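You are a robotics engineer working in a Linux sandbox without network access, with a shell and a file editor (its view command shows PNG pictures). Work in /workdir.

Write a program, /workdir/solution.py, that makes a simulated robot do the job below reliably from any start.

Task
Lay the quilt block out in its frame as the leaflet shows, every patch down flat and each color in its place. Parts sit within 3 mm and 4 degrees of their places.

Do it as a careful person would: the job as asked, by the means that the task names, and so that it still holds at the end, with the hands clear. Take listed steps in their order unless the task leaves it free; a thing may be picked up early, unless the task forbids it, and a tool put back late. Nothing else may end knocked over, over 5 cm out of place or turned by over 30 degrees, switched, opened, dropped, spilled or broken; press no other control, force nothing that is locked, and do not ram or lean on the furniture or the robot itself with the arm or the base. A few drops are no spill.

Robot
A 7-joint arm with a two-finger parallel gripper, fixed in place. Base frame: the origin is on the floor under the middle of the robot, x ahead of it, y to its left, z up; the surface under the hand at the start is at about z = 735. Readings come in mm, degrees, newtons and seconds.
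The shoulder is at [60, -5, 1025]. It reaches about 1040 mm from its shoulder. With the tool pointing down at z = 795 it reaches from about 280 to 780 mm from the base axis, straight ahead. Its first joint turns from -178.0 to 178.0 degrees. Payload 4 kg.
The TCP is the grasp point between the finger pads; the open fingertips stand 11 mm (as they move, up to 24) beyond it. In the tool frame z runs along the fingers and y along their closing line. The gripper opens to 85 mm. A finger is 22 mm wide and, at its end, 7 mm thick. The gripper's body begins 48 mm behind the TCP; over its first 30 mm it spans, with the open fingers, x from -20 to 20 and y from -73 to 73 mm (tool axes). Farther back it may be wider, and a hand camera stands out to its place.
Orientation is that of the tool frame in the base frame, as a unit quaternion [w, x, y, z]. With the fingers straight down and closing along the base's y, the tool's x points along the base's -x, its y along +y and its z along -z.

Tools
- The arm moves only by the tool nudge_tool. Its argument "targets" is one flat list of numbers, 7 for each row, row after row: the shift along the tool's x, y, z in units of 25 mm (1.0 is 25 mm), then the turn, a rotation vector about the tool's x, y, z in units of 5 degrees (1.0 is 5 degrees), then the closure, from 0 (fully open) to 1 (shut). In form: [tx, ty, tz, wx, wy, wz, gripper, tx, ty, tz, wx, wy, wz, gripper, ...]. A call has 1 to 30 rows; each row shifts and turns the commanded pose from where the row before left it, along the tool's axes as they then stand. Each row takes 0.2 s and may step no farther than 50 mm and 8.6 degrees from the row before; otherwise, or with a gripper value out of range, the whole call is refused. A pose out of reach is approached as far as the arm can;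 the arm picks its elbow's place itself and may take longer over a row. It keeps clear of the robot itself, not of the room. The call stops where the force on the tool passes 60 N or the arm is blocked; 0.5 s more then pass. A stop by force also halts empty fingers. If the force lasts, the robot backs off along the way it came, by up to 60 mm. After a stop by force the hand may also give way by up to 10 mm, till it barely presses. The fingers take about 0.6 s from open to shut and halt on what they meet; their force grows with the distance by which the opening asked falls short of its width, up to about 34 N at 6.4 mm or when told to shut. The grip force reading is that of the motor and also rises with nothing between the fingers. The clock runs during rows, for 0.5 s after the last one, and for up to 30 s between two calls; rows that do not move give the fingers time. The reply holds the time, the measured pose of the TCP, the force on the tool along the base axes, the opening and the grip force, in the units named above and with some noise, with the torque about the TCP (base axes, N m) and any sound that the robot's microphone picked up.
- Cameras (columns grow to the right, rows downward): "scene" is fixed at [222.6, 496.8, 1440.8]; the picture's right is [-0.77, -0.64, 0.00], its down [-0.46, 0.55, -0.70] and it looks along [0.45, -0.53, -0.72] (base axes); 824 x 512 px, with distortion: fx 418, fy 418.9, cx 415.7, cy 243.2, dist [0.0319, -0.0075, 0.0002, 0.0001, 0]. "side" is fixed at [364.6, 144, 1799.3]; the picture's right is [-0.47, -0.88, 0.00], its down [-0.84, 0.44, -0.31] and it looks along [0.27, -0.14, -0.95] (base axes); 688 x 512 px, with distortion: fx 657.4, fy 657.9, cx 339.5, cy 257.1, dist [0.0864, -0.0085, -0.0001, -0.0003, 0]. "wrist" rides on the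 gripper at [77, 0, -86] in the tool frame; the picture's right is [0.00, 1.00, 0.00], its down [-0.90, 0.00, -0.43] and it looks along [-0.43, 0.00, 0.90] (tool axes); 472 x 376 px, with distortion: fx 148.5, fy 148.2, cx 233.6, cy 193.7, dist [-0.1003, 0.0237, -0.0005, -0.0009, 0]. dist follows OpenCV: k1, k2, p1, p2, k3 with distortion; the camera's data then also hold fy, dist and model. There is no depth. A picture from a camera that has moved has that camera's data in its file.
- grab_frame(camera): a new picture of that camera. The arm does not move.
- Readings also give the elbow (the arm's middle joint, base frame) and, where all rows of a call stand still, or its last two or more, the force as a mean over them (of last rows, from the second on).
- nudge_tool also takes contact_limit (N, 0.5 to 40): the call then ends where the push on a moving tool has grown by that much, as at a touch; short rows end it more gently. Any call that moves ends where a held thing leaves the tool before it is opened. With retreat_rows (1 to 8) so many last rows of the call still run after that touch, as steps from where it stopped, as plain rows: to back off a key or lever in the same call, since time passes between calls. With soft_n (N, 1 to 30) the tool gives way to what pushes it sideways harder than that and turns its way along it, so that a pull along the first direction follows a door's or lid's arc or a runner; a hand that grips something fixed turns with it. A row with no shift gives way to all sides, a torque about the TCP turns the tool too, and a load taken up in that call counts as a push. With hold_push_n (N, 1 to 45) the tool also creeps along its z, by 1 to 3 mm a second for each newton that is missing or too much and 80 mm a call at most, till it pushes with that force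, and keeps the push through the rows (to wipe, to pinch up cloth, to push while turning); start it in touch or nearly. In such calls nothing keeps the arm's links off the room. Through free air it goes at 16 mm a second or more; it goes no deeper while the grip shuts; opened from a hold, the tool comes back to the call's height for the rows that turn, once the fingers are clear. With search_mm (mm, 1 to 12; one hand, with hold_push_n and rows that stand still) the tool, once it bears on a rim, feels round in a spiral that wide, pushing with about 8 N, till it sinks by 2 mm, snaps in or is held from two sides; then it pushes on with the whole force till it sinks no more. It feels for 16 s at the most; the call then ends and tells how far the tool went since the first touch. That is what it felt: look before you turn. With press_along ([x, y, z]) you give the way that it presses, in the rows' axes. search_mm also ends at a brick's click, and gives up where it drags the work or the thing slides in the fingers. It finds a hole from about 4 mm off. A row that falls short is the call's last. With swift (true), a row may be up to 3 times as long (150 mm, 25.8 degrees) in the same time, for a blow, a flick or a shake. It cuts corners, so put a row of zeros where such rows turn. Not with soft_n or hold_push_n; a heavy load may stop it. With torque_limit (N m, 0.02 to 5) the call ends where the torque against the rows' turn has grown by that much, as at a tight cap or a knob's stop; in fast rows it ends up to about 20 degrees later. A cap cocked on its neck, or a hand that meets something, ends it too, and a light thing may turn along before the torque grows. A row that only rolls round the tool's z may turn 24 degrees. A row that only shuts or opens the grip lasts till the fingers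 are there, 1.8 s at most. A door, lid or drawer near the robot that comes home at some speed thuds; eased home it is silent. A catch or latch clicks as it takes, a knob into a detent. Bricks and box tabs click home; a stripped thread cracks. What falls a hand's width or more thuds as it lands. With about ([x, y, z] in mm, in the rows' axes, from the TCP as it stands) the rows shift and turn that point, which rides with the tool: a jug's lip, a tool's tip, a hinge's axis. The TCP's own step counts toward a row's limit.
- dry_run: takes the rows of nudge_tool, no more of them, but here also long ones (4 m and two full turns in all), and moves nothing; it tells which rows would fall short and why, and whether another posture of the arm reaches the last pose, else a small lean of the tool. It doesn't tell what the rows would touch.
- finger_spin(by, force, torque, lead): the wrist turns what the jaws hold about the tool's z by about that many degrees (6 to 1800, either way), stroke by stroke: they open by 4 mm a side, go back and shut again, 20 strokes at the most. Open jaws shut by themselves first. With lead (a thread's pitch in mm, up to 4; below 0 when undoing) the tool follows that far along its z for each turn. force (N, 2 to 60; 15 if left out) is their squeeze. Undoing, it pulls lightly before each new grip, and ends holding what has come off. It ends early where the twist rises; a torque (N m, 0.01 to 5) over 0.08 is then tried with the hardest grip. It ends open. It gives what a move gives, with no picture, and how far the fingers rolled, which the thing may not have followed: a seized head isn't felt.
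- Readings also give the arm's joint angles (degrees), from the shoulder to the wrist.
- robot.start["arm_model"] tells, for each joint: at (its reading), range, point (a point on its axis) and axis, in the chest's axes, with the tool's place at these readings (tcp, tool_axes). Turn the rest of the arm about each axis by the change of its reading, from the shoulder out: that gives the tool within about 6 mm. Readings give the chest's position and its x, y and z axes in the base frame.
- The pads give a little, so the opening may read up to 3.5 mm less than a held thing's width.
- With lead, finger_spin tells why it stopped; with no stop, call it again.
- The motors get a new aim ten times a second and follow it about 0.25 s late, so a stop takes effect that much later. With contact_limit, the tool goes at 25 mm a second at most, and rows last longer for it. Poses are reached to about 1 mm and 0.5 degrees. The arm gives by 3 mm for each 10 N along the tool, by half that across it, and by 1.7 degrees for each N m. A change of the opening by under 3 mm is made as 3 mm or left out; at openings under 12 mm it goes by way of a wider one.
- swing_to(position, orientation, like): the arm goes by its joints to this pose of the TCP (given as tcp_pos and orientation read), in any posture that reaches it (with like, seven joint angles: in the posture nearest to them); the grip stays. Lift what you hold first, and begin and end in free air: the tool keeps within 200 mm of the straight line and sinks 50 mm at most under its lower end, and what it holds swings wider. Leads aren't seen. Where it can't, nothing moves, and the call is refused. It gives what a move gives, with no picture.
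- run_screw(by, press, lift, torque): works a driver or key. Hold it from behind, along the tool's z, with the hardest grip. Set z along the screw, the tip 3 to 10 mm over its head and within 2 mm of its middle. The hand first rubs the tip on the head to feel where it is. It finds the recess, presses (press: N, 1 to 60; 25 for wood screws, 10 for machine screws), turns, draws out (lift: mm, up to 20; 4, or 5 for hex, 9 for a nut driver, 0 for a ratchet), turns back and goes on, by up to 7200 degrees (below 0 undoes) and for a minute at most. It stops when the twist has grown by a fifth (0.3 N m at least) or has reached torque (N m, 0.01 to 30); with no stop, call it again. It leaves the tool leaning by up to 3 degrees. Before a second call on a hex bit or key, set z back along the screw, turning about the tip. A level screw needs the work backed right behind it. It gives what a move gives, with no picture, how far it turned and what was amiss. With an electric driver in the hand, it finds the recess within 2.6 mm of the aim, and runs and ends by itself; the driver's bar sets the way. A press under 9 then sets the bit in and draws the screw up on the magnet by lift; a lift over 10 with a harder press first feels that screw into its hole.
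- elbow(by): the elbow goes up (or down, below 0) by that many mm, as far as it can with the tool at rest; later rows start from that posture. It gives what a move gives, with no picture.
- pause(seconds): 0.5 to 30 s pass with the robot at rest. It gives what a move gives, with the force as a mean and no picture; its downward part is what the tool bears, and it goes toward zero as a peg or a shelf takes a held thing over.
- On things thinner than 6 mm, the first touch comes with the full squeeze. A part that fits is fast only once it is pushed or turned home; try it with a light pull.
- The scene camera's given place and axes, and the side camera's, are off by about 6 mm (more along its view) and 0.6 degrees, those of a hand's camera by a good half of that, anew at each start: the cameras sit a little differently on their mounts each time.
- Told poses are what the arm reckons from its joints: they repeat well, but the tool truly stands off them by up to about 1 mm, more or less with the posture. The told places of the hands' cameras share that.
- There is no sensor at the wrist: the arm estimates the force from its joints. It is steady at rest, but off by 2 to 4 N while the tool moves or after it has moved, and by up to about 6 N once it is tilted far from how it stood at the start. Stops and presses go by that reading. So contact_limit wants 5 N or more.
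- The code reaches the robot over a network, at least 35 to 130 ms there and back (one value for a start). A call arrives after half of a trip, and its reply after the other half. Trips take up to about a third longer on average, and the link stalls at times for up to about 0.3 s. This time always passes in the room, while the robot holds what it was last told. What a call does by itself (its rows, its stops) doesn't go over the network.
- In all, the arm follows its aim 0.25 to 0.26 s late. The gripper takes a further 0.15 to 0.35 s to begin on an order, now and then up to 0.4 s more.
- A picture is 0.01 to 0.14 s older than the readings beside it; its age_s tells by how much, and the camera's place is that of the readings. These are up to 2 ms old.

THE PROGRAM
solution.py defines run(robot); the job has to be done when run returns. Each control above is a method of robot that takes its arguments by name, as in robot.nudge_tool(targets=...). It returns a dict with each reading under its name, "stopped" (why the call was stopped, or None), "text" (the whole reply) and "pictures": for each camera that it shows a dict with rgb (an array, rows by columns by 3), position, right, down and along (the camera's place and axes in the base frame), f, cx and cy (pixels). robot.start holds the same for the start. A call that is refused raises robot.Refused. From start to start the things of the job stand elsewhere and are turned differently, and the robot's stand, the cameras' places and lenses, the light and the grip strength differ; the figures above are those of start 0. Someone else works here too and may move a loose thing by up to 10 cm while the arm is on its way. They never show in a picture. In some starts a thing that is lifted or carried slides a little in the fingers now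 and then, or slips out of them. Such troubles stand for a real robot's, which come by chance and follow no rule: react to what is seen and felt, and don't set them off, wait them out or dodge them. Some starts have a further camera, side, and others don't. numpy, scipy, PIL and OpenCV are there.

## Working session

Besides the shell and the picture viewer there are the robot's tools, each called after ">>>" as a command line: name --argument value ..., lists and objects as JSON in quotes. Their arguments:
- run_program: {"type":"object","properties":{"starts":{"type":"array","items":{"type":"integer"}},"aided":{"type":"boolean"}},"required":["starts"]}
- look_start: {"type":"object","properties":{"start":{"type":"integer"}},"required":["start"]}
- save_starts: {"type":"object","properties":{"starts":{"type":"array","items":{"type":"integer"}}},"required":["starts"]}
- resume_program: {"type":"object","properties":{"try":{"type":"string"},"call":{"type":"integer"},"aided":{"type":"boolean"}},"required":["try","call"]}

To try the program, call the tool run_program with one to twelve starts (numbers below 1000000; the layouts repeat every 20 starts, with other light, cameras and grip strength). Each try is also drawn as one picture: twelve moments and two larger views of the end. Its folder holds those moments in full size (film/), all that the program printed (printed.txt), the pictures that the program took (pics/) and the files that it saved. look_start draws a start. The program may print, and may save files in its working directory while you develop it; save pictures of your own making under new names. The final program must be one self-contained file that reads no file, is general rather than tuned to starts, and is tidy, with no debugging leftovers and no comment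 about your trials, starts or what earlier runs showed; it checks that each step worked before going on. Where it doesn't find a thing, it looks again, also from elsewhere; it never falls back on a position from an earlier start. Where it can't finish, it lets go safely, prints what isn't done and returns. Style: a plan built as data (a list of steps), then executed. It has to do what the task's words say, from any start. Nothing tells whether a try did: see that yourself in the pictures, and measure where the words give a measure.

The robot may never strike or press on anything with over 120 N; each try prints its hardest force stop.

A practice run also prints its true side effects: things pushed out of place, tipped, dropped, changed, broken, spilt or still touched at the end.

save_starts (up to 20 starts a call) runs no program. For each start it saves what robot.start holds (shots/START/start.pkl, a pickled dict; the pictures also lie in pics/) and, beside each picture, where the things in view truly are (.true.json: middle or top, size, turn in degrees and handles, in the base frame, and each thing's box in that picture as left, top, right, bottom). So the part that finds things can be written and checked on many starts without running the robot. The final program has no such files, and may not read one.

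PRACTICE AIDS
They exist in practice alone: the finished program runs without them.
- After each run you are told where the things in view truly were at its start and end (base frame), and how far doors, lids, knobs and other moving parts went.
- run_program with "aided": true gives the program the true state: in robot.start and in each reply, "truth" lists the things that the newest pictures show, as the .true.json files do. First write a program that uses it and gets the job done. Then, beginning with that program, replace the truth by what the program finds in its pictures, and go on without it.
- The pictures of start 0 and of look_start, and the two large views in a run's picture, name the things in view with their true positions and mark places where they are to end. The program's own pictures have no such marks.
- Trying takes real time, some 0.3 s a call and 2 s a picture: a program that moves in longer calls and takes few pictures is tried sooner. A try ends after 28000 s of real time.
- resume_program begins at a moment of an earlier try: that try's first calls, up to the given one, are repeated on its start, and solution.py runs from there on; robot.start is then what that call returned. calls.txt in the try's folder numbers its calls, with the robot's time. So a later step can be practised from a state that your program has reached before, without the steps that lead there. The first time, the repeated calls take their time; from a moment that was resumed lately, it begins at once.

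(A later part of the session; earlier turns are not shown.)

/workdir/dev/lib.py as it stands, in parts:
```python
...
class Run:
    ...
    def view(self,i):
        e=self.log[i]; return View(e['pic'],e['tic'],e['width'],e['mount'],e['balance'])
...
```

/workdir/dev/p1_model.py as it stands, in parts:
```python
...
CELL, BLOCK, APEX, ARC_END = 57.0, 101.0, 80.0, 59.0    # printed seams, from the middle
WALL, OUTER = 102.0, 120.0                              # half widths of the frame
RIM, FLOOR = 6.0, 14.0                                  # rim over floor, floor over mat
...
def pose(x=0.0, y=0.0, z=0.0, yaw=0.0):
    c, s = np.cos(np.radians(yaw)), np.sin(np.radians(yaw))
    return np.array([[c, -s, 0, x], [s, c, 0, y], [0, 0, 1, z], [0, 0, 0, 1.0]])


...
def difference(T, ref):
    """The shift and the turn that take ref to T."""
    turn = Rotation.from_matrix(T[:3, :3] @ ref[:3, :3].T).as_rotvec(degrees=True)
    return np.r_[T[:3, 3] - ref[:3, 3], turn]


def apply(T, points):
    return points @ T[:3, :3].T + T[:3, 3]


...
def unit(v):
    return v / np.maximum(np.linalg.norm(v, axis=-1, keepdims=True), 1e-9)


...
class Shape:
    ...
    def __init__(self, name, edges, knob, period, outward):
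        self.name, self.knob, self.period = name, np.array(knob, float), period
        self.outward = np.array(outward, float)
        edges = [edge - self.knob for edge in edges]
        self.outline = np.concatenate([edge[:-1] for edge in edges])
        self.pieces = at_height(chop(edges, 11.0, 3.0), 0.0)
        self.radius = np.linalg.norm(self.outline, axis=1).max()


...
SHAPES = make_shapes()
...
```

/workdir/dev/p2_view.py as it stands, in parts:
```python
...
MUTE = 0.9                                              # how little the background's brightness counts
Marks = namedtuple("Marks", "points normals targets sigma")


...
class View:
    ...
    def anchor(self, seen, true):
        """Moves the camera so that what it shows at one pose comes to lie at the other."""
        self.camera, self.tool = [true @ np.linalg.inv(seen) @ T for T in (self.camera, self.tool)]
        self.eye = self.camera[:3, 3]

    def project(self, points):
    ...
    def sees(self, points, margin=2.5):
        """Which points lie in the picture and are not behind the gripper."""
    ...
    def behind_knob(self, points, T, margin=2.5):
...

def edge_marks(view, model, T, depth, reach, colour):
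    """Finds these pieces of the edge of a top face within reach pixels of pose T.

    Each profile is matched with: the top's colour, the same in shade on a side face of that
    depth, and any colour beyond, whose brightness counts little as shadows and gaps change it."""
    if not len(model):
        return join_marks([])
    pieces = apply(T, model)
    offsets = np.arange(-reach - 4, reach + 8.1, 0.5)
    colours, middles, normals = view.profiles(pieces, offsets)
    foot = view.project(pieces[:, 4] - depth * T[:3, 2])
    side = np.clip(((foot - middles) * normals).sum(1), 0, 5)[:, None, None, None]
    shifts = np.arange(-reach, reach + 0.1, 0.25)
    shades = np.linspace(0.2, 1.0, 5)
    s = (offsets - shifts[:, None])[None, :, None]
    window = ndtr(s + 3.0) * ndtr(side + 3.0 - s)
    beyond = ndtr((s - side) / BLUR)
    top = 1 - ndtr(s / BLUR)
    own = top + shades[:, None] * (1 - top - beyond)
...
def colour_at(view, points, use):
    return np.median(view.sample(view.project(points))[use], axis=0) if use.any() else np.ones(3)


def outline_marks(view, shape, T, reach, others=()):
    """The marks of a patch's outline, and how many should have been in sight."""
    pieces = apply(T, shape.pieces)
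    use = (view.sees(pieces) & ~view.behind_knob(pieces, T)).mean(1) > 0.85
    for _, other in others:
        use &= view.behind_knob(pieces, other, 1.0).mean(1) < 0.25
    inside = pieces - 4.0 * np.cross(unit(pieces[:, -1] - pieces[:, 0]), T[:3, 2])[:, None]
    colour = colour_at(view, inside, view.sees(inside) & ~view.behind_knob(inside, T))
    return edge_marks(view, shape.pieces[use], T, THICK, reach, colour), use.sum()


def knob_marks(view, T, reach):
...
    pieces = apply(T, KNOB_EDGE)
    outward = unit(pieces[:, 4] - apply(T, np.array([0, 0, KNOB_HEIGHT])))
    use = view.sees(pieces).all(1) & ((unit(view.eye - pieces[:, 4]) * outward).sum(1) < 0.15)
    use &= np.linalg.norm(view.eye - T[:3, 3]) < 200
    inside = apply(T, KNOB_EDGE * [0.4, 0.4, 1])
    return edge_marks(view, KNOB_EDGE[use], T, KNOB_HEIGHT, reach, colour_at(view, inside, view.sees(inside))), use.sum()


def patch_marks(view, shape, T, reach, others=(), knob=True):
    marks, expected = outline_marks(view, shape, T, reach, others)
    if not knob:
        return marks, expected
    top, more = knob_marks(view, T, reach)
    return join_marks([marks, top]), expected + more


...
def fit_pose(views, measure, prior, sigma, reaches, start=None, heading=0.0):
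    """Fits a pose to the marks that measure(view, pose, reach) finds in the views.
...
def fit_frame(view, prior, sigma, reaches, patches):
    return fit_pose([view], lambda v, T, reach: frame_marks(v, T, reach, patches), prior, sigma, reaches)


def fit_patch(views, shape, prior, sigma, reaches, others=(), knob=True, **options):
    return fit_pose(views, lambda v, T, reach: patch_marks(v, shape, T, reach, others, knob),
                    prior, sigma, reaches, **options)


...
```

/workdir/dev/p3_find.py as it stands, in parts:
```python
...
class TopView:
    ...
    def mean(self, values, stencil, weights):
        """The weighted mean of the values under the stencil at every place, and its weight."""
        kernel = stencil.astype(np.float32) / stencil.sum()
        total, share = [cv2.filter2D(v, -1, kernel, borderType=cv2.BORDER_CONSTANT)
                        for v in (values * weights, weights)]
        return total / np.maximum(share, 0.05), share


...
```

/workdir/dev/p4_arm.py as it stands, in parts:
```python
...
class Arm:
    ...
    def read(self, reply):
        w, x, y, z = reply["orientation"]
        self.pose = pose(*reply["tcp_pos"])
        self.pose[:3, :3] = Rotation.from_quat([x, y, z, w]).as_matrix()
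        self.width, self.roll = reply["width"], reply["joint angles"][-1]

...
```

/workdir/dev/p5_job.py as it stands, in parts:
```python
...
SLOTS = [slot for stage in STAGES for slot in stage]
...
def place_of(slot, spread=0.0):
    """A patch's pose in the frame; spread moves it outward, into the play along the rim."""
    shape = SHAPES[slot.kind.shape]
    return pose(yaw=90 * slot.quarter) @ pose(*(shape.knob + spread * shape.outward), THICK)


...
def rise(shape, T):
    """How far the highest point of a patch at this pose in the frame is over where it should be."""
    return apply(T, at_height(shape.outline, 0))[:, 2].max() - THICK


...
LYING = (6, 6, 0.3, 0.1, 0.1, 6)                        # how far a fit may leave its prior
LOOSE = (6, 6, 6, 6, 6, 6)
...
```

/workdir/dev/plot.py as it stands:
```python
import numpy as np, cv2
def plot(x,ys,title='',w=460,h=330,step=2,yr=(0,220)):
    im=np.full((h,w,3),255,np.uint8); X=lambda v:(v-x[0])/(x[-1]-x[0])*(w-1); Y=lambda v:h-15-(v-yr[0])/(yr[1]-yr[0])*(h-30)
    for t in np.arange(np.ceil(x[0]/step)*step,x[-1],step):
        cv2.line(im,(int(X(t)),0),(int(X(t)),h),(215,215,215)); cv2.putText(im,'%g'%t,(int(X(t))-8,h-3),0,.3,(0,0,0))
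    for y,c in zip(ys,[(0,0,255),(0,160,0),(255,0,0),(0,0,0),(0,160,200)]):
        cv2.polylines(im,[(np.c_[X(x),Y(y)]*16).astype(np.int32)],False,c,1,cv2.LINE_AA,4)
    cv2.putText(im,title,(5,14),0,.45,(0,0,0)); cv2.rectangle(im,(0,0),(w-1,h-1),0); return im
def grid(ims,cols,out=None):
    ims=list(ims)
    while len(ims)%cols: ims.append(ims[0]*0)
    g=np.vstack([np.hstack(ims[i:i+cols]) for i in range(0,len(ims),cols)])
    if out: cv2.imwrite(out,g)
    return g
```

```bash
cd /workdir/dev; python3 - <<'E'
s=open('p1_model.py').read()
s=s.replace("WALL, OUTER = 102.0, 120.0","WALL, OUTER = 101.5, 120.0")
s=s.replace('''        self.radius = np.linalg.norm(self.outline, axis=1).max()
''','''        self.normals = np.cross(unit(self.pieces[:, -1] - self.pieces[:, 0]), [0, 0, 1])
        self.radius = np.linalg.norm(self.outline, axis=1).max()

    def covers(self, T, points):
        """Which points lie within the patch at pose T."""
        outline = self.outline.astype(np.float32)
        return np.array([abs(z) < 3 and cv2.pointPolygonTest(outline, (x, y), False) > 0
                         for x, y, z in apply(np.linalg.inv(T), points).tolist()], bool)
''')
open('p1_model.py','w').write(s)
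s=open('p2_view.py').read()
s=s.replace('''def edge_marks(view, model, T, depth, reach, colour):''','''def edge_marks(view, model, T, depths, reach, colour):''')
s=s.replace("side face of that\n    depth,","side face of that\n    depth,")
s=s.replace("foot = view.project(pieces[:, 4] - depth * T[:3, 2])","foot = view.project(pieces[:, 4] - np.outer(depths, T[:3, 2]))")
a=s.index('def outline_marks'); b=s.index('def knob_marks')
s=s[:a]+'''def outline_marks(view, shape, T, reach, others):
    """The marks of a patch's outline, and how many should have been in sight."""
    pieces, normals = apply(T, shape.pieces), shape.normals @ T[:3, :3].T
    use = (view.sees(pieces) & ~view.behind_knob(pieces, T)).mean(1) > 0.85
    beside = pieces[:, 4] + 3.5 * normals
    x, y, z = np.abs(apply(np.linalg.inv(others.frame), beside) - [0, 0, RIM]).T
    abutting = (np.maximum(x, y) > WALL) & (np.maximum(x, y) < OUTER) & (z < 4)
    for other, where in others.patches:
        if np.linalg.norm(where[:3, 3] - T[:3, 3]) < shape.radius + other.radius + 5:
            use &= view.behind_knob(pieces, where, 1.0).mean(1) < 0.25
            abutting |= other.covers(where, beside)
    inside = pieces - 4.0 * normals[:, None]
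    colour = colour_at(view, inside, view.sees(inside) & ~view.behind_knob(inside, T))
    return edge_marks(view, shape.pieces[use], T, THICK * ~abutting[use], reach, colour), use.sum()


'''+s[b:]
s=s.replace("def patch_marks(view, shape, T, reach, others=(), knob=True):","def patch_marks(view, shape, T, reach, others, knob=True):")
s=s.replace("def fit_patch(views, shape, prior, sigma, reaches, others=(), knob=True, **options):","def fit_patch(views, shape, prior, sigma, reaches, others, knob=True, **options):")
s=s.replace('Marks = namedtuple("Marks", "points normals targets sigma")','Marks = namedtuple("Marks", "points normals targets sigma")\nOthers = namedtuple("Others", "frame patches")          # what is round a patch')
open('p2_view.py','w').write(s)
E
cat > t14.py <<'E'
import lib
from lib import *
R=Run('005')
byname={s.name:s for s in SLOTS}
def laid(i,F,but=None): return [(SHAPES[byname[n].kind.shape],F@T) for n,T in R.log[i]['laid'].items() if n!=but]
def track(i):
    v=R.view(i); F=R.log[i]['frame']; f=fit_frame(v,F,(2,2,.4,.1,.1,.6),(5,2),laid(i,F)); v.anchor(f.pose,F); return v,F,f
for i,e in enumerate(R.log[:94]):
    if e['who'][:2]==['look_down','check']:
        n=list(e['laid'])[-1]; sl=byname[n]; sh=SHAPES[sl.kind.shape]
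        v,F,f=track(i); R.log[i-1]['frame']=F@f.pose@np.linalg.inv(F)@np.eye(4) if 0 else F
        w=R.view(i-1); w.anchor(f.pose,F); O=Others(F,laid(i,F,n))
        fit=fit_patch([v],sh,F@e['laid'][n],LYING,(5,3,2),O); free=fit_patch([v,w],sh,fit.pose,LOOSE,(3,2),O)
        print(i,'%-30s'%n,round(fit.share,2),difference(np.linalg.inv(F)@fit.pose,place_of(sl))[:2],'free',difference(free.pose,fit.pose),round(free.share,2),'rise %.1f'%rise(sh,np.linalg.inv(F)@free.pose))
    if e['who'][1:3]==['<listcomp>','inspect'] and R.log[i-1]['who']==e['who'] or (e['who'][1]=='inspect' and R.log[i-1]['who']==e['who']):
        (v,F,f),(w,_,g)=track(i),track(i-1)
        for n,T in e['laid'].items():
            sl=byname[n]; sh=SHAPES[sl.kind.shape]; O=Others(F,laid(i,F,n))
            fit=fit_patch([v,w],sh,F@T,LYING,(4,2),O); free=fit_patch([v,w],sh,fit.pose,LOOSE,(4,2),O)
            k=fit_pose([v,w],knob_marks,F@T,(3,3,3,.01,.01,.01),(4,2))
            print('   INSP %-30s'%n,round(fit.share,2),difference(fit.pose,F@T)[[0,1,5]],'free',difference(free.pose,fit.pose),round(free.share,2),'rise %.1f'%rise(sh,np.linalg.inv(F)@free.pose),'knob',difference(k.pose,F@T)[:3],k.count,k.expected)
E
python3 t14.py
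```

```text
14 far left teal corner square    1.0 [0.77 0.7 ] free [ 0.07  0.15 -0.14  0.76  0.03  0.26] 0.86 rise 0.3
20 near left pink corner square   1.0 [-0.52  0.89] free [ 0.    0.07  0.22 -0.13  0.41  0.04] 0.89 rise 0.6
26 near right teal corner square  1.0 [ 0.5  -0.54] free [-0.07  0.06 -0.06  0.21  1.09  0.21] 1.0 rise 0.5
31 near right teal corner square  1.0 [-0.72  0.04] free [ 0.05  0.02 -0.05 -0.05  0.29  0.1 ] 0.97 rise 0.1
37 far right pink corner square   1.0 [ 0.5  -0.58] free [-0.03  0.23 -1.1   0.52  0.52  0.16] 0.92 rise -0.5
   INSP far left teal corner square    0.73 [-0.57  0.07 -1.54] free [ 0.98  0.34 -0.74  0.96 -1.89  2.19] 0.93 rise 0.4 knob [-1.67 -0.11  1.46] 6 6
   INSP near left pink corner square   0.9 [ 0.13 -0.11 -0.03] free [ 0.29 -0.15  0.41  0.68  2.25  0.05] 0.97 rise 1.9 knob [ 0.13 -0.24 -1.92] 6 7
   INSP near right teal corner square  0.86 [ 0.03 -0.22  0.08] free [ 0.23  0.11  0.34 -0.35  0.94  0.06] 0.93 rise 1.1 knob [ 0.06  0.42 -1.72] 5 7
   INSP far right pink corner square   0.67 [-0.72  0.04 -0.42] free [ 2.09 -0.2  -1.93 -0.35 -3.16 -0.16] 0.93 rise -0.7 knob [ 0.07 -0.01 -1.39] 5 6
47 far navy arch                  0.86 [ 0.6  -0.45] free [ 0.04  0.28  0.18  0.74  0.48 -0.11] 0.89 rise 1.4
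53 left navy arch                 0.86 [-0.56  0.51] free [-0.13  0.22 -0.91  0.37  0.4  -0.18] 0.87 rise -0.3
59 near navy arch                 0.81 [-0.88 -0.34] free [ 0.2   0.3   0.78  1.03 -0.28 -0.45] 0.85 rise 2.3
65 right navy arch                0.84 [ 0.42 -0.74] free [-0.07  0.09  1.19  0.6   0.58  0.14] 0.89 rise 2.4
   INSP far left teal corner square    0.93 [-0.41  0.13  0.57] free [ 0.41  0.14  0.02  1.02 -2.14  0.78] 1.0 rise 1.2 knob [-1.3  -0.08  0.97] 6 6
   INSP near left pink corner square   0.83 [ 0.04 -0.57  0.28] free [ 0.16  0.02  0.49  1.2   1.67 -0.16] 0.9 rise 2.0 knob [-0.09 -0.23 -2.33] 5 7
   INSP near right teal corner square  0.86 [ 0.28 -0.12 -0.16] free [ 0.3   0.13  0.55 -0.83  1.67 -0.11] 0.93 rise 1.9 knob [ 0.25 -0.   -1.67] 5 7
   INSP far right pink corner square   0.8 [-0.58  0.21 -0.99] free [ 1.11  0.06 -0.46  0.32 -3.3   1.08] 1.0 rise 0.8 knob [-0.49  0.08 -0.45] 5 6
   INSP far navy arch                  0.62 [0.9  0.53 0.54] free [ 1.73  0.53 -4.37 -0.63  0.04  0.12] 0.89 rise -3.7 knob [0. 0. 0.] 0 0
   INSP left navy arch                 0.79 [ 0.23 -0.09 -0.16] free [ 0.01 -0.19  0.58  0.21 -0.74 -0.13] 0.85 rise 1.9 knob [ 0.39  0.08 -1.6 ] 9 9
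   INSP near navy arch                 0.82 [-0.25  0.29 -0.05] free [ 0.04  0.    0.12  0.07 -0.3  -0.04] 0.82 rise 0.7 knob [ 0.71 -0.39 -1.87] 9 12
   INSP right navy arch                0.87 [-0.04 -0.02  0.03] free [-0.07  0.1   0.19  0.2   0.25 -0.21] 0.89 rise 1.2 knob [ 0.42 -0.19 -2.97] 7 9
73 far cream curve                0.94 [1.04 0.22] free [ 0.03  0.02  0.06 -0.72 -2.21 -0.07] 0.9 rise 0.8
79 left cream curve               0.87 [-0.24  1.38] free [ 0.19  0.03 -1.06  1.9   0.08  0.02] 1.0 rise -0.5
85 near cream curve               0.77 [-1.44  0.42] free [-0.15  0.11  0.   -0.16  4.36 -0.03] 0.88 rise 0.9
91 right cream curve              0.71 [ 0.01 -1.19] free [-0.14  0.08  1.36 -2.34  0.73 -0.11] 0.82 rise 2.0
   INSP far left teal corner square    0.87 [-0.56  0.13 -0.38] free [ 1.06  0.26 -0.9   0.74 -2.15  1.49] 1.0 rise 0.2 knob [-1.47 -0.06  1.04] 6 6
   INSP near left pink corner square   0.79 [ 0.01 -0.4   0.32] free [ 0.13 -0.01  0.41  1.45  2.32  0.04] 0.9 rise 2.2 knob [ 0.12 -0.43 -1.92] 5 7
   INSP near right teal corner square  0.9 [ 0.2  -0.08 -0.13] free [ 0.31  0.13  0.56 -1.12  1.39 -0.05] 0.93 rise 1.9 knob [ 0.02 -0.01 -1.82] 5 7
   INSP far right pink corner square   0.73 [-0.75  0.09 -0.94] free [ 1.2   0.05 -0.56  0.31 -3.38  0.62] 0.93 rise 0.7 knob [-0.69 -0.01 -0.4 ] 5 6
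   INSP far navy arch                  0.62 [0.82 0.41 0.03] free [ 3.43  0.5  -3.36 -0.72 -0.49 -0.03] 0.78 rise -2.6 knob [0. 0. 0.] 0 0
   INSP left navy arch                 0.85 [ 0.3   0.83 -0.15] free [ 0.03 -0.13  0.44 -0.23 -0.71 -0.2 ] 0.87 rise 1.6 knob [ 0.47  0.89 -2.35] 6 9
   INSP near navy arch                 0.8 [-0.36  0.74  0.31] free [ 0.01  0.06  0.02 -0.36 -0.92  0.15] 0.79 rise 1.2 knob [ 0.55  0.94 -2.07] 10 12
   INSP right navy arch                0.85 [-0.25 -0.14 -0.06] free [-0.04  0.1   0.14  0.28  0.27 -0.18] 0.89 rise 1.2 knob [ 0.27 -0.44 -3.08] 7 10
   INSP far cream curve                0.57 [ 0.81 -1.73 -1.54] free [-2.19 -0.84  3.86  1.88 13.02  0.43] 0.62 rise 8.0 knob [0. 0. 0.] 0 0
   INSP left cream curve               0.93 [ 0.31  0.07 -0.03] free [-0.23 -0.07  0.6   2.3  -0.72  0.04] 0.98 rise 1.7 knob [ 0.19 -0.64 -3.57] 9 10
   INSP near cream curve               0.62 [ 0.06 -0.41  0.51] free [-0.62 -0.   -1.02 -0.94  3.35  0.08] 0.58 rise 0.1 knob [ 0.75  0.01 -1.4 ] 8 13
   INSP right cream curve              0.93 [ 0.18 -0.08  0.22] free [-0.09 -0.03  0.28 -2.05 -0.18 -0.06] 0.93 rise 1.2 knob [ 0.18  0.63 -1.9 ] 8 10
```

```bash
cd /workdir/dev; ls -la; cat build.sh; cat p1_model.py p2_view.py
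```

```text
total 184
drwxr-xr-x 2 agent agent  4096 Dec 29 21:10 .
drwxr-xr-x 8 agent agent  4096 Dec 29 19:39 ..
-rw-r--r-- 1 agent agent  4341 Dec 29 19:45 ba1.py
-rw-r--r-- 1 agent agent  2479 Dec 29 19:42 base.py
-rwxr-xr-x 1 agent agent   249 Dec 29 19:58 build.sh
-rw-r--r-- 1 agent agent   913 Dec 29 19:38 e1.py
-rw-r--r-- 1 agent agent   982 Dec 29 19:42 e2.py
-rw-r--r-- 1 agent agent   930 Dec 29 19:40 geo.py
-rw-r--r-- 1 agent agent  1545 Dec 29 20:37 hook.py
-rw-r--r-- 1 agent agent  1861 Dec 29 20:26 lib.py
-rw-r--r-- 1 agent agent   200 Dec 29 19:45 mount0.npy
-rw-r--r-- 1 agent agent  5925 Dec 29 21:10 p1_model.py
-rw-r--r-- 1 agent agent 14632 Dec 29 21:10 p2_view.py
-rw-r--r-- 1 agent agent  5603 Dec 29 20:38 p3_find.py
-rw-r--r-- 1 agent agent  9585 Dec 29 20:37 p4_arm.py
-rw-r--r-- 1 agent agent 27256 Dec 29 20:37 p5_job.py
-rw-r--r-- 1 agent agent   857 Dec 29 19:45 plot.py
-rw-r--r-- 1 agent agent   655 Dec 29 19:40 show.py
-rw-r--r-- 1 agent agent   607 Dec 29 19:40 t1.py
-rw-r--r-- 1 agent agent   653 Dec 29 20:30 t10.py
-rw-r--r-- 1 agent agent  1206 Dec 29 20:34 t11.py
-rw-r--r-- 1 agent agent   491 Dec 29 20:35 t12.py
-rw-r--r-- 1 agent agent   749 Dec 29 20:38 t13.py
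-rw-r--r-- 1 agent agent  1671 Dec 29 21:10 t14.py
-rw-r--r-- 1 agent agent   981 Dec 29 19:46 t2.py
-rw-r--r-- 1 agent agent  1923 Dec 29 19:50 t3.py
-rw-r--r-- 1 agent agent  1197 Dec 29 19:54 t4.py
-rw-r--r-- 1 agent agent  1603 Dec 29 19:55 t5.py
-rw-r--r-- 1 agent agent   337 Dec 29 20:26 t6.py
-rw-r--r-- 1 agent agent   595 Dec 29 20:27 t7.py
-rw-r--r-- 1 agent agent  1369 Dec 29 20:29 t8.py
-rw-r--r-- 1 agent agent   855 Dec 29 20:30 t9.py
#!/bin/bash
cd /workdir/dev
if [ "$1" = final ]; then cat p[0-9]_*.py | grep -v '# DEV' > ../solution.py; else cat p[0-9]_*.py hook.py > ../solution.py; fi
python3 -c "import ast;ast.parse(open('/workdir/solution.py').read())"; wc -l ../solution.py
"""Lay out the quilt block in its frame.

The hand camera is calibrated on the frame's printed seams. Each patch is then taken by its
knob, lowered into free room beside its place, slid home under the camera and checked.
Lengths are in mm, angles in degrees, poses are 4 x 4 matrices in the base frame.
"""
from collections import Counter, namedtuple

import cv2
import numpy as np
from scipy.ndimage import gaussian_filter1d, maximum_filter
from scipy.optimize import least_squares, linear_sum_assignment
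from scipy.spatial.transform import Rotation
from scipy.special import ndtr

# ---------------------------------------------------------------- the kit

CELL, BLOCK, APEX, ARC_END = 57.0, 101.0, 80.0, 59.0    # printed seams, from the middle
WALL, OUTER = 101.5, 120.0                              # half widths of the frame
RIM, FLOOR = 6.0, 14.0                                  # rim over floor, floor over mat
THICK, KNOB_RADIUS, KNOB_HEIGHT = 5.0, 6.0, 18.0
PLAY = 0.25                                             # a patch's edge inside its seam


def pose(x=0.0, y=0.0, z=0.0, yaw=0.0):
    c, s = np.cos(np.radians(yaw)), np.sin(np.radians(yaw))
    return np.array([[c, -s, 0, x], [s, c, 0, y], [0, 0, 1, z], [0, 0, 0, 1.0]])


def turned(rotvec):
    out = np.eye(4)
    out[:3, :3] = Rotation.from_rotvec(rotvec, degrees=True).as_matrix()
    return out


def shifted(T, shift, rotvec=(0, 0, 0)):
    """T moved by shift and turned about its own origin, both along the outer axes."""
    out = T.copy()
    out[:3, :3] = turned(rotvec)[:3, :3] @ T[:3, :3]
    out[:3, 3] += shift
    return out


def difference(T, ref):
    """The shift and the turn that take ref to T."""
    turn = Rotation.from_matrix(T[:3, :3] @ ref[:3, :3].T).as_rotvec(degrees=True)
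    return np.r_[T[:3, 3] - ref[:3, 3], turn]


def apply(T, points):
    return points @ T[:3, :3].T + T[:3, 3]


def at_height(points, z):
    return np.concatenate([points, np.full(points.shape[:-1] + (1,), float(z))], -1)


def yaw_of(T):
    return np.degrees(np.arctan2(T[1, 0], T[0, 0]))


def tilt_of(T):
    return np.degrees(np.arccos(min(1.0, abs(T[2, 2]))))


def wrap(angle, period=360.0):
    return (angle + period / 2) % period - period / 2


def unit(v):
    return v / np.maximum(np.linalg.norm(v, axis=-1, keepdims=True), 1e-9)


def line(a, b):
    return np.linspace(a, b, 25)


def seam_arc(grow=0.0, half=CELL):
    """The curved seam on the +x side of the block, running toward +y."""
    rise = APEX - ARC_END
    radius = (CELL ** 2 + rise ** 2) / (2 * rise)
    angle = np.linspace(-1, 1, 25) * np.arcsin(half / (radius + grow))
    return np.c_[APEX - radius + (radius + grow) * np.cos(angle), (radius + grow) * np.sin(angle)]


def sides(*corners):
    return [line(a, b) for a, b in zip(corners, corners[1:] + corners[:1])]


def chop(edges, length, trim):
    """Cuts edges into pieces about that long, of nine points each, leaving out their ends."""
    pieces = []
    for edge in edges:
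        run = np.r_[0, np.cumsum(np.linalg.norm(np.diff(edge, axis=0), axis=1))]
        if run[-1] > 2 * trim + 4:
            count = max(1, round((run[-1] - 2 * trim) / length))
            along = np.linspace(trim, run[-1] - trim, 9 * count)
            points = np.c_[np.interp(along, run, edge[:, 0]), np.interp(along, run, edge[:, 1])]
            pieces.append(points.reshape(count, 9, 2))
    return np.concatenate(pieces)


class Shape:
    """A patch's outline, counter-clockwise round its knob, with z = 0 on its top face."""

    def __init__(self, name, edges, knob, period, outward):
        self.name, self.knob, self.period = name, np.array(knob, float), period
        self.outward = np.array(outward, float)
        edges = [edge - self.knob for edge in edges]
        self.outline = np.concatenate([edge[:-1] for edge in edges])
        self.pieces = at_height(chop(edges, 11.0, 3.0), 0.0)
        self.normals = np.cross(unit(self.pieces[:, -1] - self.pieces[:, 0]), [0, 0, 1])
        self.radius = np.linalg.norm(self.outline, axis=1).max()

    def covers(self, T, points):
        """Which points lie within the patch at pose T."""
        outline = self.outline.astype(np.float32)
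        return np.array([abs(z) < 3 and cv2.pointPolygonTest(outline, (x, y), False) > 0
                         for x, y, z in apply(np.linalg.inv(T), points).tolist()], bool)


def make_shapes(play=PLAY):
    near, far, half = CELL + play, BLOCK - play, CELL - play
    slant = play * np.sqrt(2)
    hollow, bulge = seam_arc(play, half), seam_arc(-play, half)
    tip = CELL - slant
    return {shape.name: shape for shape in (
        Shape("corner square", sides((near, near), (far, near), (far, far), (near, far)),
              (79.0, 79.0), 90, (1, 1)),
        Shape("arch", sides(hollow[0], (far, -half), (far, half), hollow[-1])[:3] + [hollow[::-1]],
              (90.5, 0.0), 360, (1, 0)),
        Shape("curve", sides(bulge[-1], (near, half), (near, -half), bulge[0])[:3] + [bulge],
              (68.0, 0.0), 360, (1, 0)),
        Shape("triangle", sides((half, play + slant), (half, half), (play + slant, half)),
              (38.0, 38.0), 360, (1, 1)),
        Shape("large square", sides((tip, 0), (0, tip), (-tip, 0), (0, -tip)),
              (0.0, 0.0), 90, (0, 0)))}


SHAPES = make_shapes()
ROUND = np.linspace(0, 2 * np.pi, 90, endpoint=False).reshape(10, 9)
KNOB_EDGE = at_height(KNOB_RADIUS * np.stack([np.cos(ROUND), np.sin(ROUND)], -1), KNOB_HEIGHT)


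def four_times(edges):
    return [edge @ pose(yaw=90 * k)[:2, :2].T for k in range(4) for edge in edges]


SEAMS = at_height(chop(four_times([
    line((CELL, -98), (CELL, -61)), line((CELL, -54), (CELL, -4)), line((CELL, 4), (CELL, 54)),
    line((CELL, 61), (CELL, 98)), line((CELL - 3, 3), (3, CELL - 3)), seam_arc(0, 50)]), 10.0, 2.0), 0.0)
RIM_EDGE = at_height(chop(four_times([line((OUTER, -OUTER), (OUTER, OUTER))]), 10.0, 5.0), RIM)


# ---------------------------------------------------------------- pictures

FINGER_HALF_WIDTH, FINGER_THICK, FINGER_REACH = 11.0, 7.0, 24.0
BLUR = 1.0                                              # of an edge in a picture, pixels
MUTE = 0.9                                              # how little the background's brightness counts
Marks = namedtuple("Marks", "points normals targets sigma")
Others = namedtuple("Others", "frame patches")          # what is round a patch


def camera_pose(picture):
    u, _, vt = np.linalg.svd(np.array([picture["right"], picture["down"], picture["along"]]).T)
    T = np.eye(4)
    T[:3, :3], T[:3, 3] = u @ vt, picture["position"]
    return T


class View:
    """A picture of the hand camera, with the tool's pose and the opening at that time."""

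    def __init__(self, picture, tool_in_camera, opening, mount, balance):
        self.picture, self.opening = picture, opening
        self.told = camera_pose(picture)
        self.tool = self.told @ tool_in_camera
        self.image = np.asarray(picture["rgb"], np.float32) * np.float32(balance)
        self.correct(mount)

    def correct(self, mount, drift=np.zeros(6)):
        """mount: shift, turn, zoom and centre of the camera; drift: the arm's error here."""
        camera = self.told @ shifted(np.eye(4), mount[:3], mount[3:6])
        self.camera = shifted(camera, drift[:3], drift[3:])
        self.eye = self.camera[:3, 3]
        picture = self.picture
        self.focal = np.array([picture["f"], picture.get("fy", picture["f"])]) * (1 + mount[6])
        self.centre = np.array([picture["cx"], picture["cy"]]) + mount[7:9]

    def anchor(self, seen, true):
        """Moves the camera so that what it shows at one pose comes to lie at the other."""
        self.camera, self.tool = [true @ np.linalg.inv(seen) @ T for T in (self.camera, self.tool)]
        self.eye = self.camera[:3, 3]

    def project(self, points):
        local = (points - self.eye) @ self.camera[:3, :3]
        x, y = np.moveaxis(local[..., :2] / np.maximum(local[..., 2:], 1.0), -1, 0)
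        k1, k2, p1, p2, k3 = self.picture.get("dist", np.zeros(5))
        r2 = np.minimum(x * x + y * y, 9.0)
        radial = 1 + r2 * (k1 + r2 * (k2 + r2 * k3))
        return np.stack([x * radial + 2 * p1 * x * y + p2 * (r2 + 2 * x * x),
                         y * radial + 2 * p2 * x * y + p1 * (r2 + 2 * y * y)], -1) * self.focal + self.centre

    def sample(self, pixels):
        grid = pixels.reshape(len(pixels), -1, 2).astype(np.float32)
        values = cv2.remap(self.image, grid, None, cv2.INTER_CUBIC, borderMode=cv2.BORDER_REPLICATE)
        return np.maximum(values, 0).reshape(pixels.shape[:-1] + (3,))

    def sees(self, points, margin=2.5):
        """Which points lie in the picture and are not behind the gripper."""
        pixels = self.project(points)
        seen = ((pixels > 5) & (pixels < np.array(self.image.shape[1::-1]) - 6)).all(-1)
        to_tool = np.linalg.inv(self.tool)
        eye = apply(to_tool, self.eye)
        ray = apply(to_tool, points) - eye
        for x in np.linspace(-1, 1, 5) * (FINGER_HALF_WIDTH + margin):
            share = (x - eye[0]) / np.minimum(ray[..., 0], -1e-6)
            y = np.abs(eye[1] + share * ray[..., 1]) - self.opening / 2
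            back = FINGER_REACH - eye[2] - share * ray[..., 2]
            thick = FINGER_THICK + np.interp(back, [8, 12, 36], [0, 5, 11])
            finger = (back > -margin) & (y > -margin) & (y < thick + margin)
            seen &= ~((share < 1.02) & (finger | (back > 36 - margin)))
        return seen

    def hidden_by(self, points, patches, margin):
        """Which points lie behind or right beside these (shape, pose) patches."""
        mask = np.zeros(self.image.shape[:2], np.uint8)
        for shape, T in patches:
            for z in (0.0, -THICK):
                outline = self.project(apply(T, at_height(shape.outline, z)))
                cv2.fillPoly(mask, [outline.round().astype(np.int32)], 1)
        mask = cv2.dilate(mask, np.ones((2 * margin + 1,) * 2, np.uint8))
        pixels = np.clip(self.project(points).round().astype(int), 0, np.array(mask.shape[::-1]) - 1)
        hidden = mask[pixels[..., 1], pixels[..., 0]] > 0
        for _, T in patches:
            hidden |= self.behind_knob(points, T)
        return hidden

    def behind_knob(self, points, T, margin=2.5):
        to_patch = np.linalg.inv(T)
        eye, local = apply(to_patch, self.eye), apply(to_patch, points)
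        hidden = np.zeros(points.shape[:-1], bool)
        for z in np.linspace(0, KNOB_HEIGHT, 5):
            share = (z - eye[2]) / (local[..., 2:] - eye[2])
            hidden |= np.linalg.norm((eye + share * (local - eye))[..., :2], axis=-1) < KNOB_RADIUS + margin
        return hidden

    def profiles(self, pieces, offsets):
        """Colours across each piece of an edge, outward, with its middle and its normal."""
        pixels = self.project(pieces)
        along = unit(pixels[:, -1] - pixels[:, 0])
        normals = np.c_[-along[:, 1], along[:, 0]]
        grid = pixels[:, :, None] + normals[:, None, None] * offsets[:, None]
        return np.sort(self.sample(grid), axis=1)[:, 2:-2].mean(1), pixels[:, 4], normals


def peak(score, offsets):
    """Where each row has its highest score, between samples, and that score (0 at an end)."""
    rows, best = np.arange(len(score)), score.argmax(1)
    i = np.clip(best, 1, len(offsets) - 2)
    a, b, c = score[rows, i - 1], score[rows, i], score[rows, i + 1]
    between = np.clip((a - c) / np.minimum(2 * (a - 2 * b + c), -1e-9), -1, 1)
    return offsets[i] + between * (offsets[1] - offsets[0]), b, best == i


def frame_marks(view, T, reach, patches=()):
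    """Finds the printed seams and the rim's outer edge within reach pixels of pose T.

    Also gives how many pieces should have been in sight."""
    offsets = np.arange(-reach - 3, reach + 3.1, 0.5)
    found, expected = [], 0
    for model in (SEAMS, RIM_EDGE):
        pieces = apply(T, model)
        use = (view.sees(pieces, 4.0) & ~view.hidden_by(pieces, patches, 4)).all(1)
        if model is RIM_EDGE:
            along = unit(pieces[:, -1] - pieces[:, 0])
            use &= ((view.eye - pieces[:, 4]) * np.cross(along, [0, 0, 1])).sum(1) < 2.0
        if not use.any():
            continue
        colours, middles, normals = view.profiles(pieces[use], offsets)
        if model is SEAMS:
            score = gaussian_filter1d(np.log(colours.mean(2) + 5), 2, axis=1, order=2) / 0.003
        else:
            warmth = colours[..., 0] - colours[..., 2]
            score = -gaussian_filter1d(warmth, 2, axis=1, order=1) / (0.025 * colours[..., 0].max(1)[:, None] + 0.5)
        where, height, inside = peak(score[:, 6:-6], offsets[6:-6])
        good = inside & (height > 1)
        found.append((model[use, 4][good], normals[good], (middles + normals * where[:, None])[good],
                      np.full(good.sum(), 0.25)))
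        expected += use.sum()
    return join_marks(found), expected


def join_marks(found):
    empty = (np.zeros((0, 3)), np.zeros((0, 2)), np.zeros((0, 2)), np.zeros(0))
    return Marks(*[np.concatenate(part) for part in zip(empty, *found)])


def edge_marks(view, model, T, depths, reach, colour):
    """Finds these pieces of the edge of a top face within reach pixels of pose T.

    Each profile is matched with: the top's colour, the same in shade on a side face of that
    depth, and any colour beyond, whose brightness counts little as shadows and gaps change it."""
    if not len(model):
        return join_marks([])
    pieces = apply(T, model)
    offsets = np.arange(-reach - 4, reach + 8.1, 0.5)
    colours, middles, normals = view.profiles(pieces, offsets)
    foot = view.project(pieces[:, 4] - np.outer(depths, T[:3, 2]))
    side = np.clip(((foot - middles) * normals).sum(1), 0, 5)[:, None, None, None]
    shifts = np.arange(-reach, reach + 0.1, 0.25)
    shades = np.linspace(0.2, 1.0, 5)
    s = (offsets - shifts[:, None])[None, :, None]
    window = ndtr(s + 3.0) * ndtr(side + 3.0 - s)
    beyond = ndtr((s - side) / BLUR)
    top = 1 - ndtr(s / BLUR)
    own = top + shades[:, None] * (1 - top - beyond)
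    window, beyond = np.broadcast_to(window, own.shape), np.broadcast_to(beyond, own.shape)
    aa, ab, bb = [(window * u * v).sum(-1)[..., None] for u, v in ((own, own), (own, beyond), (beyond, beyond))]
    ay, by, y = [(window * u) @ colours[:, None] for u in (own, beyond, 1.0)]
    inner, outer = (bb * ay - ab * by) / (aa * bb - ab * ab), (aa * by - ab * ay) / (aa * bb - ab * ab)
    ground = unit(by + 4 * bb)

    def product(u, v):
        return (u * v).sum(-1) - MUTE * (u * ground).sum(-1) * (v * ground).sum(-1)

    yy = (window * ((colours ** 2).sum(-1)[:, None, None] - MUTE * (ground @ colours[:, None].swapaxes(2, 3)) ** 2)).sum(-1)
    misfit = yy - product(inner, ay) - product(outer, by)
    spread = yy - product(y, y) / window.sum(-1)
    off_hue = np.linalg.norm(unit(inner + 4) - unit(colour + 4), axis=-1)
    cost = np.log((misfit + 30) / (spread + 30)) + ((shades - 0.55) / 0.8) ** 2 + (off_hue / 0.12) ** 2
    where, height, inside = peak(-cost.min(2), shifts)
    good = inside & (height > 0.7)
    where -= 0.12 + 0.15 * side.ravel()                 # the edge is rounded and catches light
    sigma = 0.25 + 0.05 * side.ravel() + 0.6 * np.exp(-np.maximum(height, 0))
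    return Marks(model[good, 4], normals[good], (middles + normals * where[:, None])[good], sigma[good])


def colour_at(view, points, use):
    return np.median(view.sample(view.project(points))[use], axis=0) if use.any() else np.ones(3)


def outline_marks(view, shape, T, reach, others):
    """The marks of a patch's outline, and how many should have been in sight."""
    pieces, normals = apply(T, shape.pieces), shape.normals @ T[:3, :3].T
    use = (view.sees(pieces) & ~view.behind_knob(pieces, T)).mean(1) > 0.85
    beside = pieces[:, 4] + 3.5 * normals
    x, y, z = np.abs(apply(np.linalg.inv(others.frame), beside) - [0, 0, RIM]).T
    abutting = (np.maximum(x, y) > WALL) & (np.maximum(x, y) < OUTER) & (z < 4)
    for other, where in others.patches:
        if np.linalg.norm(where[:3, 3] - T[:3, 3]) < shape.radius + other.radius + 5:
            use &= view.behind_knob(pieces, where, 1.0).mean(1) < 0.25
            abutting |= other.covers(where, beside)
    inside = pieces - 4.0 * normals[:, None]
    colour = colour_at(view, inside, view.sees(inside) & ~view.behind_knob(inside, T))
    return edge_marks(view, shape.pieces[use], T, THICK * ~abutting[use], reach, colour), use.sum()


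def knob_marks(view, T, reach):
    """The marks of a near knob's top where little of its side shows, and how many were looked for."""
    pieces = apply(T, KNOB_EDGE)
    outward = unit(pieces[:, 4] - apply(T, np.array([0, 0, KNOB_HEIGHT])))
    use = view.sees(pieces).all(1) & ((unit(view.eye - pieces[:, 4]) * outward).sum(1) < 0.15)
    use &= np.linalg.norm(view.eye - T[:3, 3]) < 200
    inside = apply(T, KNOB_EDGE * [0.4, 0.4, 1])
    return edge_marks(view, KNOB_EDGE[use], T, KNOB_HEIGHT, reach, colour_at(view, inside, view.sees(inside))), use.sum()


def patch_marks(view, shape, T, reach, others, knob=True):
    marks, expected = outline_marks(view, shape, T, reach, others)
    if not knob:
        return marks, expected
    top, more = knob_marks(view, T, reach)
    return join_marks([marks, top]), expected + more


def misses(view, T, marks):
    return ((view.project(apply(T, marks.points)) - marks.targets) * marks.normals).sum(1)


Fit = namedtuple("Fit", "pose share count expected")


def fit_pose(views, measure, prior, sigma, reaches, start=None, heading=0.0):
    """Fits a pose to the marks that measure(view, pose, reach) finds in the views.

    sigma says how far it may leave the prior: three shifts and three turns, along axes turned
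    by heading. The share of the expected marks that agree tells how good the fit is."""
    axes = np.kron(np.eye(2), pose(yaw=heading)[:3, :3].T) / np.array(sigma, float)[:, None]
    T = prior if start is None else start

    def residuals(trial):
        return np.concatenate([misses(view, trial, marks) for view, (marks, _) in zip(views, found)])

    for reach in reaches:
        found = [measure(view, T, reach) for view in views]
        noise, expected = np.concatenate([marks.sigma for marks, _ in found]), sum(n for _, n in found)
        if len(noise) < 3:
            return Fit(T, 0.0, 0, expected)
        for widen in (2.0 * reach, reach, reach / 2, 1.0, 1.0):
            r = residuals(T)
            J = np.stack([(residuals(shifted(T, d[:3], d[3:])) - r) / 0.01 for d in 0.01 * np.eye(6)], 1)
            weight = 1 / (noise ** 2 + (r / (1.5 * max(widen, 1.0))) ** 2)
            step = -np.linalg.solve(J.T @ (J * weight[:, None]) + axes.T @ axes,
                                    J.T @ (weight * r) + axes.T @ axes @ difference(T, prior))
            T = shifted(T, step[:3], step[3:])
    count = int((np.abs(residuals(T)) < 0.8).sum())
    return Fit(T, count / expected, count, expected)


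def fit_frame(view, prior, sigma, reaches, patches):
    return fit_pose([view], lambda v, T, reach: frame_marks(v, T, reach, patches), prior, sigma, reaches)


def fit_patch(views, shape, prior, sigma, reaches, others, knob=True, **options):
    return fit_pose(views, lambda v, T, reach: patch_marks(v, shape, T, reach, others, knob),
                    prior, sigma, reaches, **options)


def calibrate(views, frame, patches=()):
    """Adjusts the camera's mount and the frame's pose to several views of the frame."""
    sigma = np.r_[20, 20, 20, 0.3, 0.3, 5, 3, 3, 3, 0.4, 0.4, 0.4, 0.01, 1, 1,
                  np.tile([0.4, 0.4, 0.4, 0.08, 0.08, 0.08], len(views))]

    def settle(x):
        for view, drift in zip(views, x[15:].reshape(-1, 6)):
            view.correct(x[6:15], drift)
        return shifted(frame, x[:3], x[3:6])

    def residuals(x, found, scale):
        T = settle(x)
        r = np.concatenate([misses(view, T, marks) for view, (marks, _) in zip(views, found)]) / scale
        return np.r_[np.sign(r) * np.sqrt(4 * np.log1p(r * r / 4)), x / sigma]

    x = np.zeros(len(sigma))
    for reach in (9, 6, 3, 2):
        T = settle(x)
        found = [frame_marks(view, T, reach, patches) for view in views]
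        x = least_squares(residuals, x, x_scale=sigma, args=(found, 0.1 * reach), max_nfev=12).x
    T = settle(x)
    agree = sum((np.abs(misses(view, T, marks)) < 0.6).sum() for view, (marks, _) in zip(views, found))
    return x[6:15], T, agree / max(1, sum(expected for _, expected in found))
```

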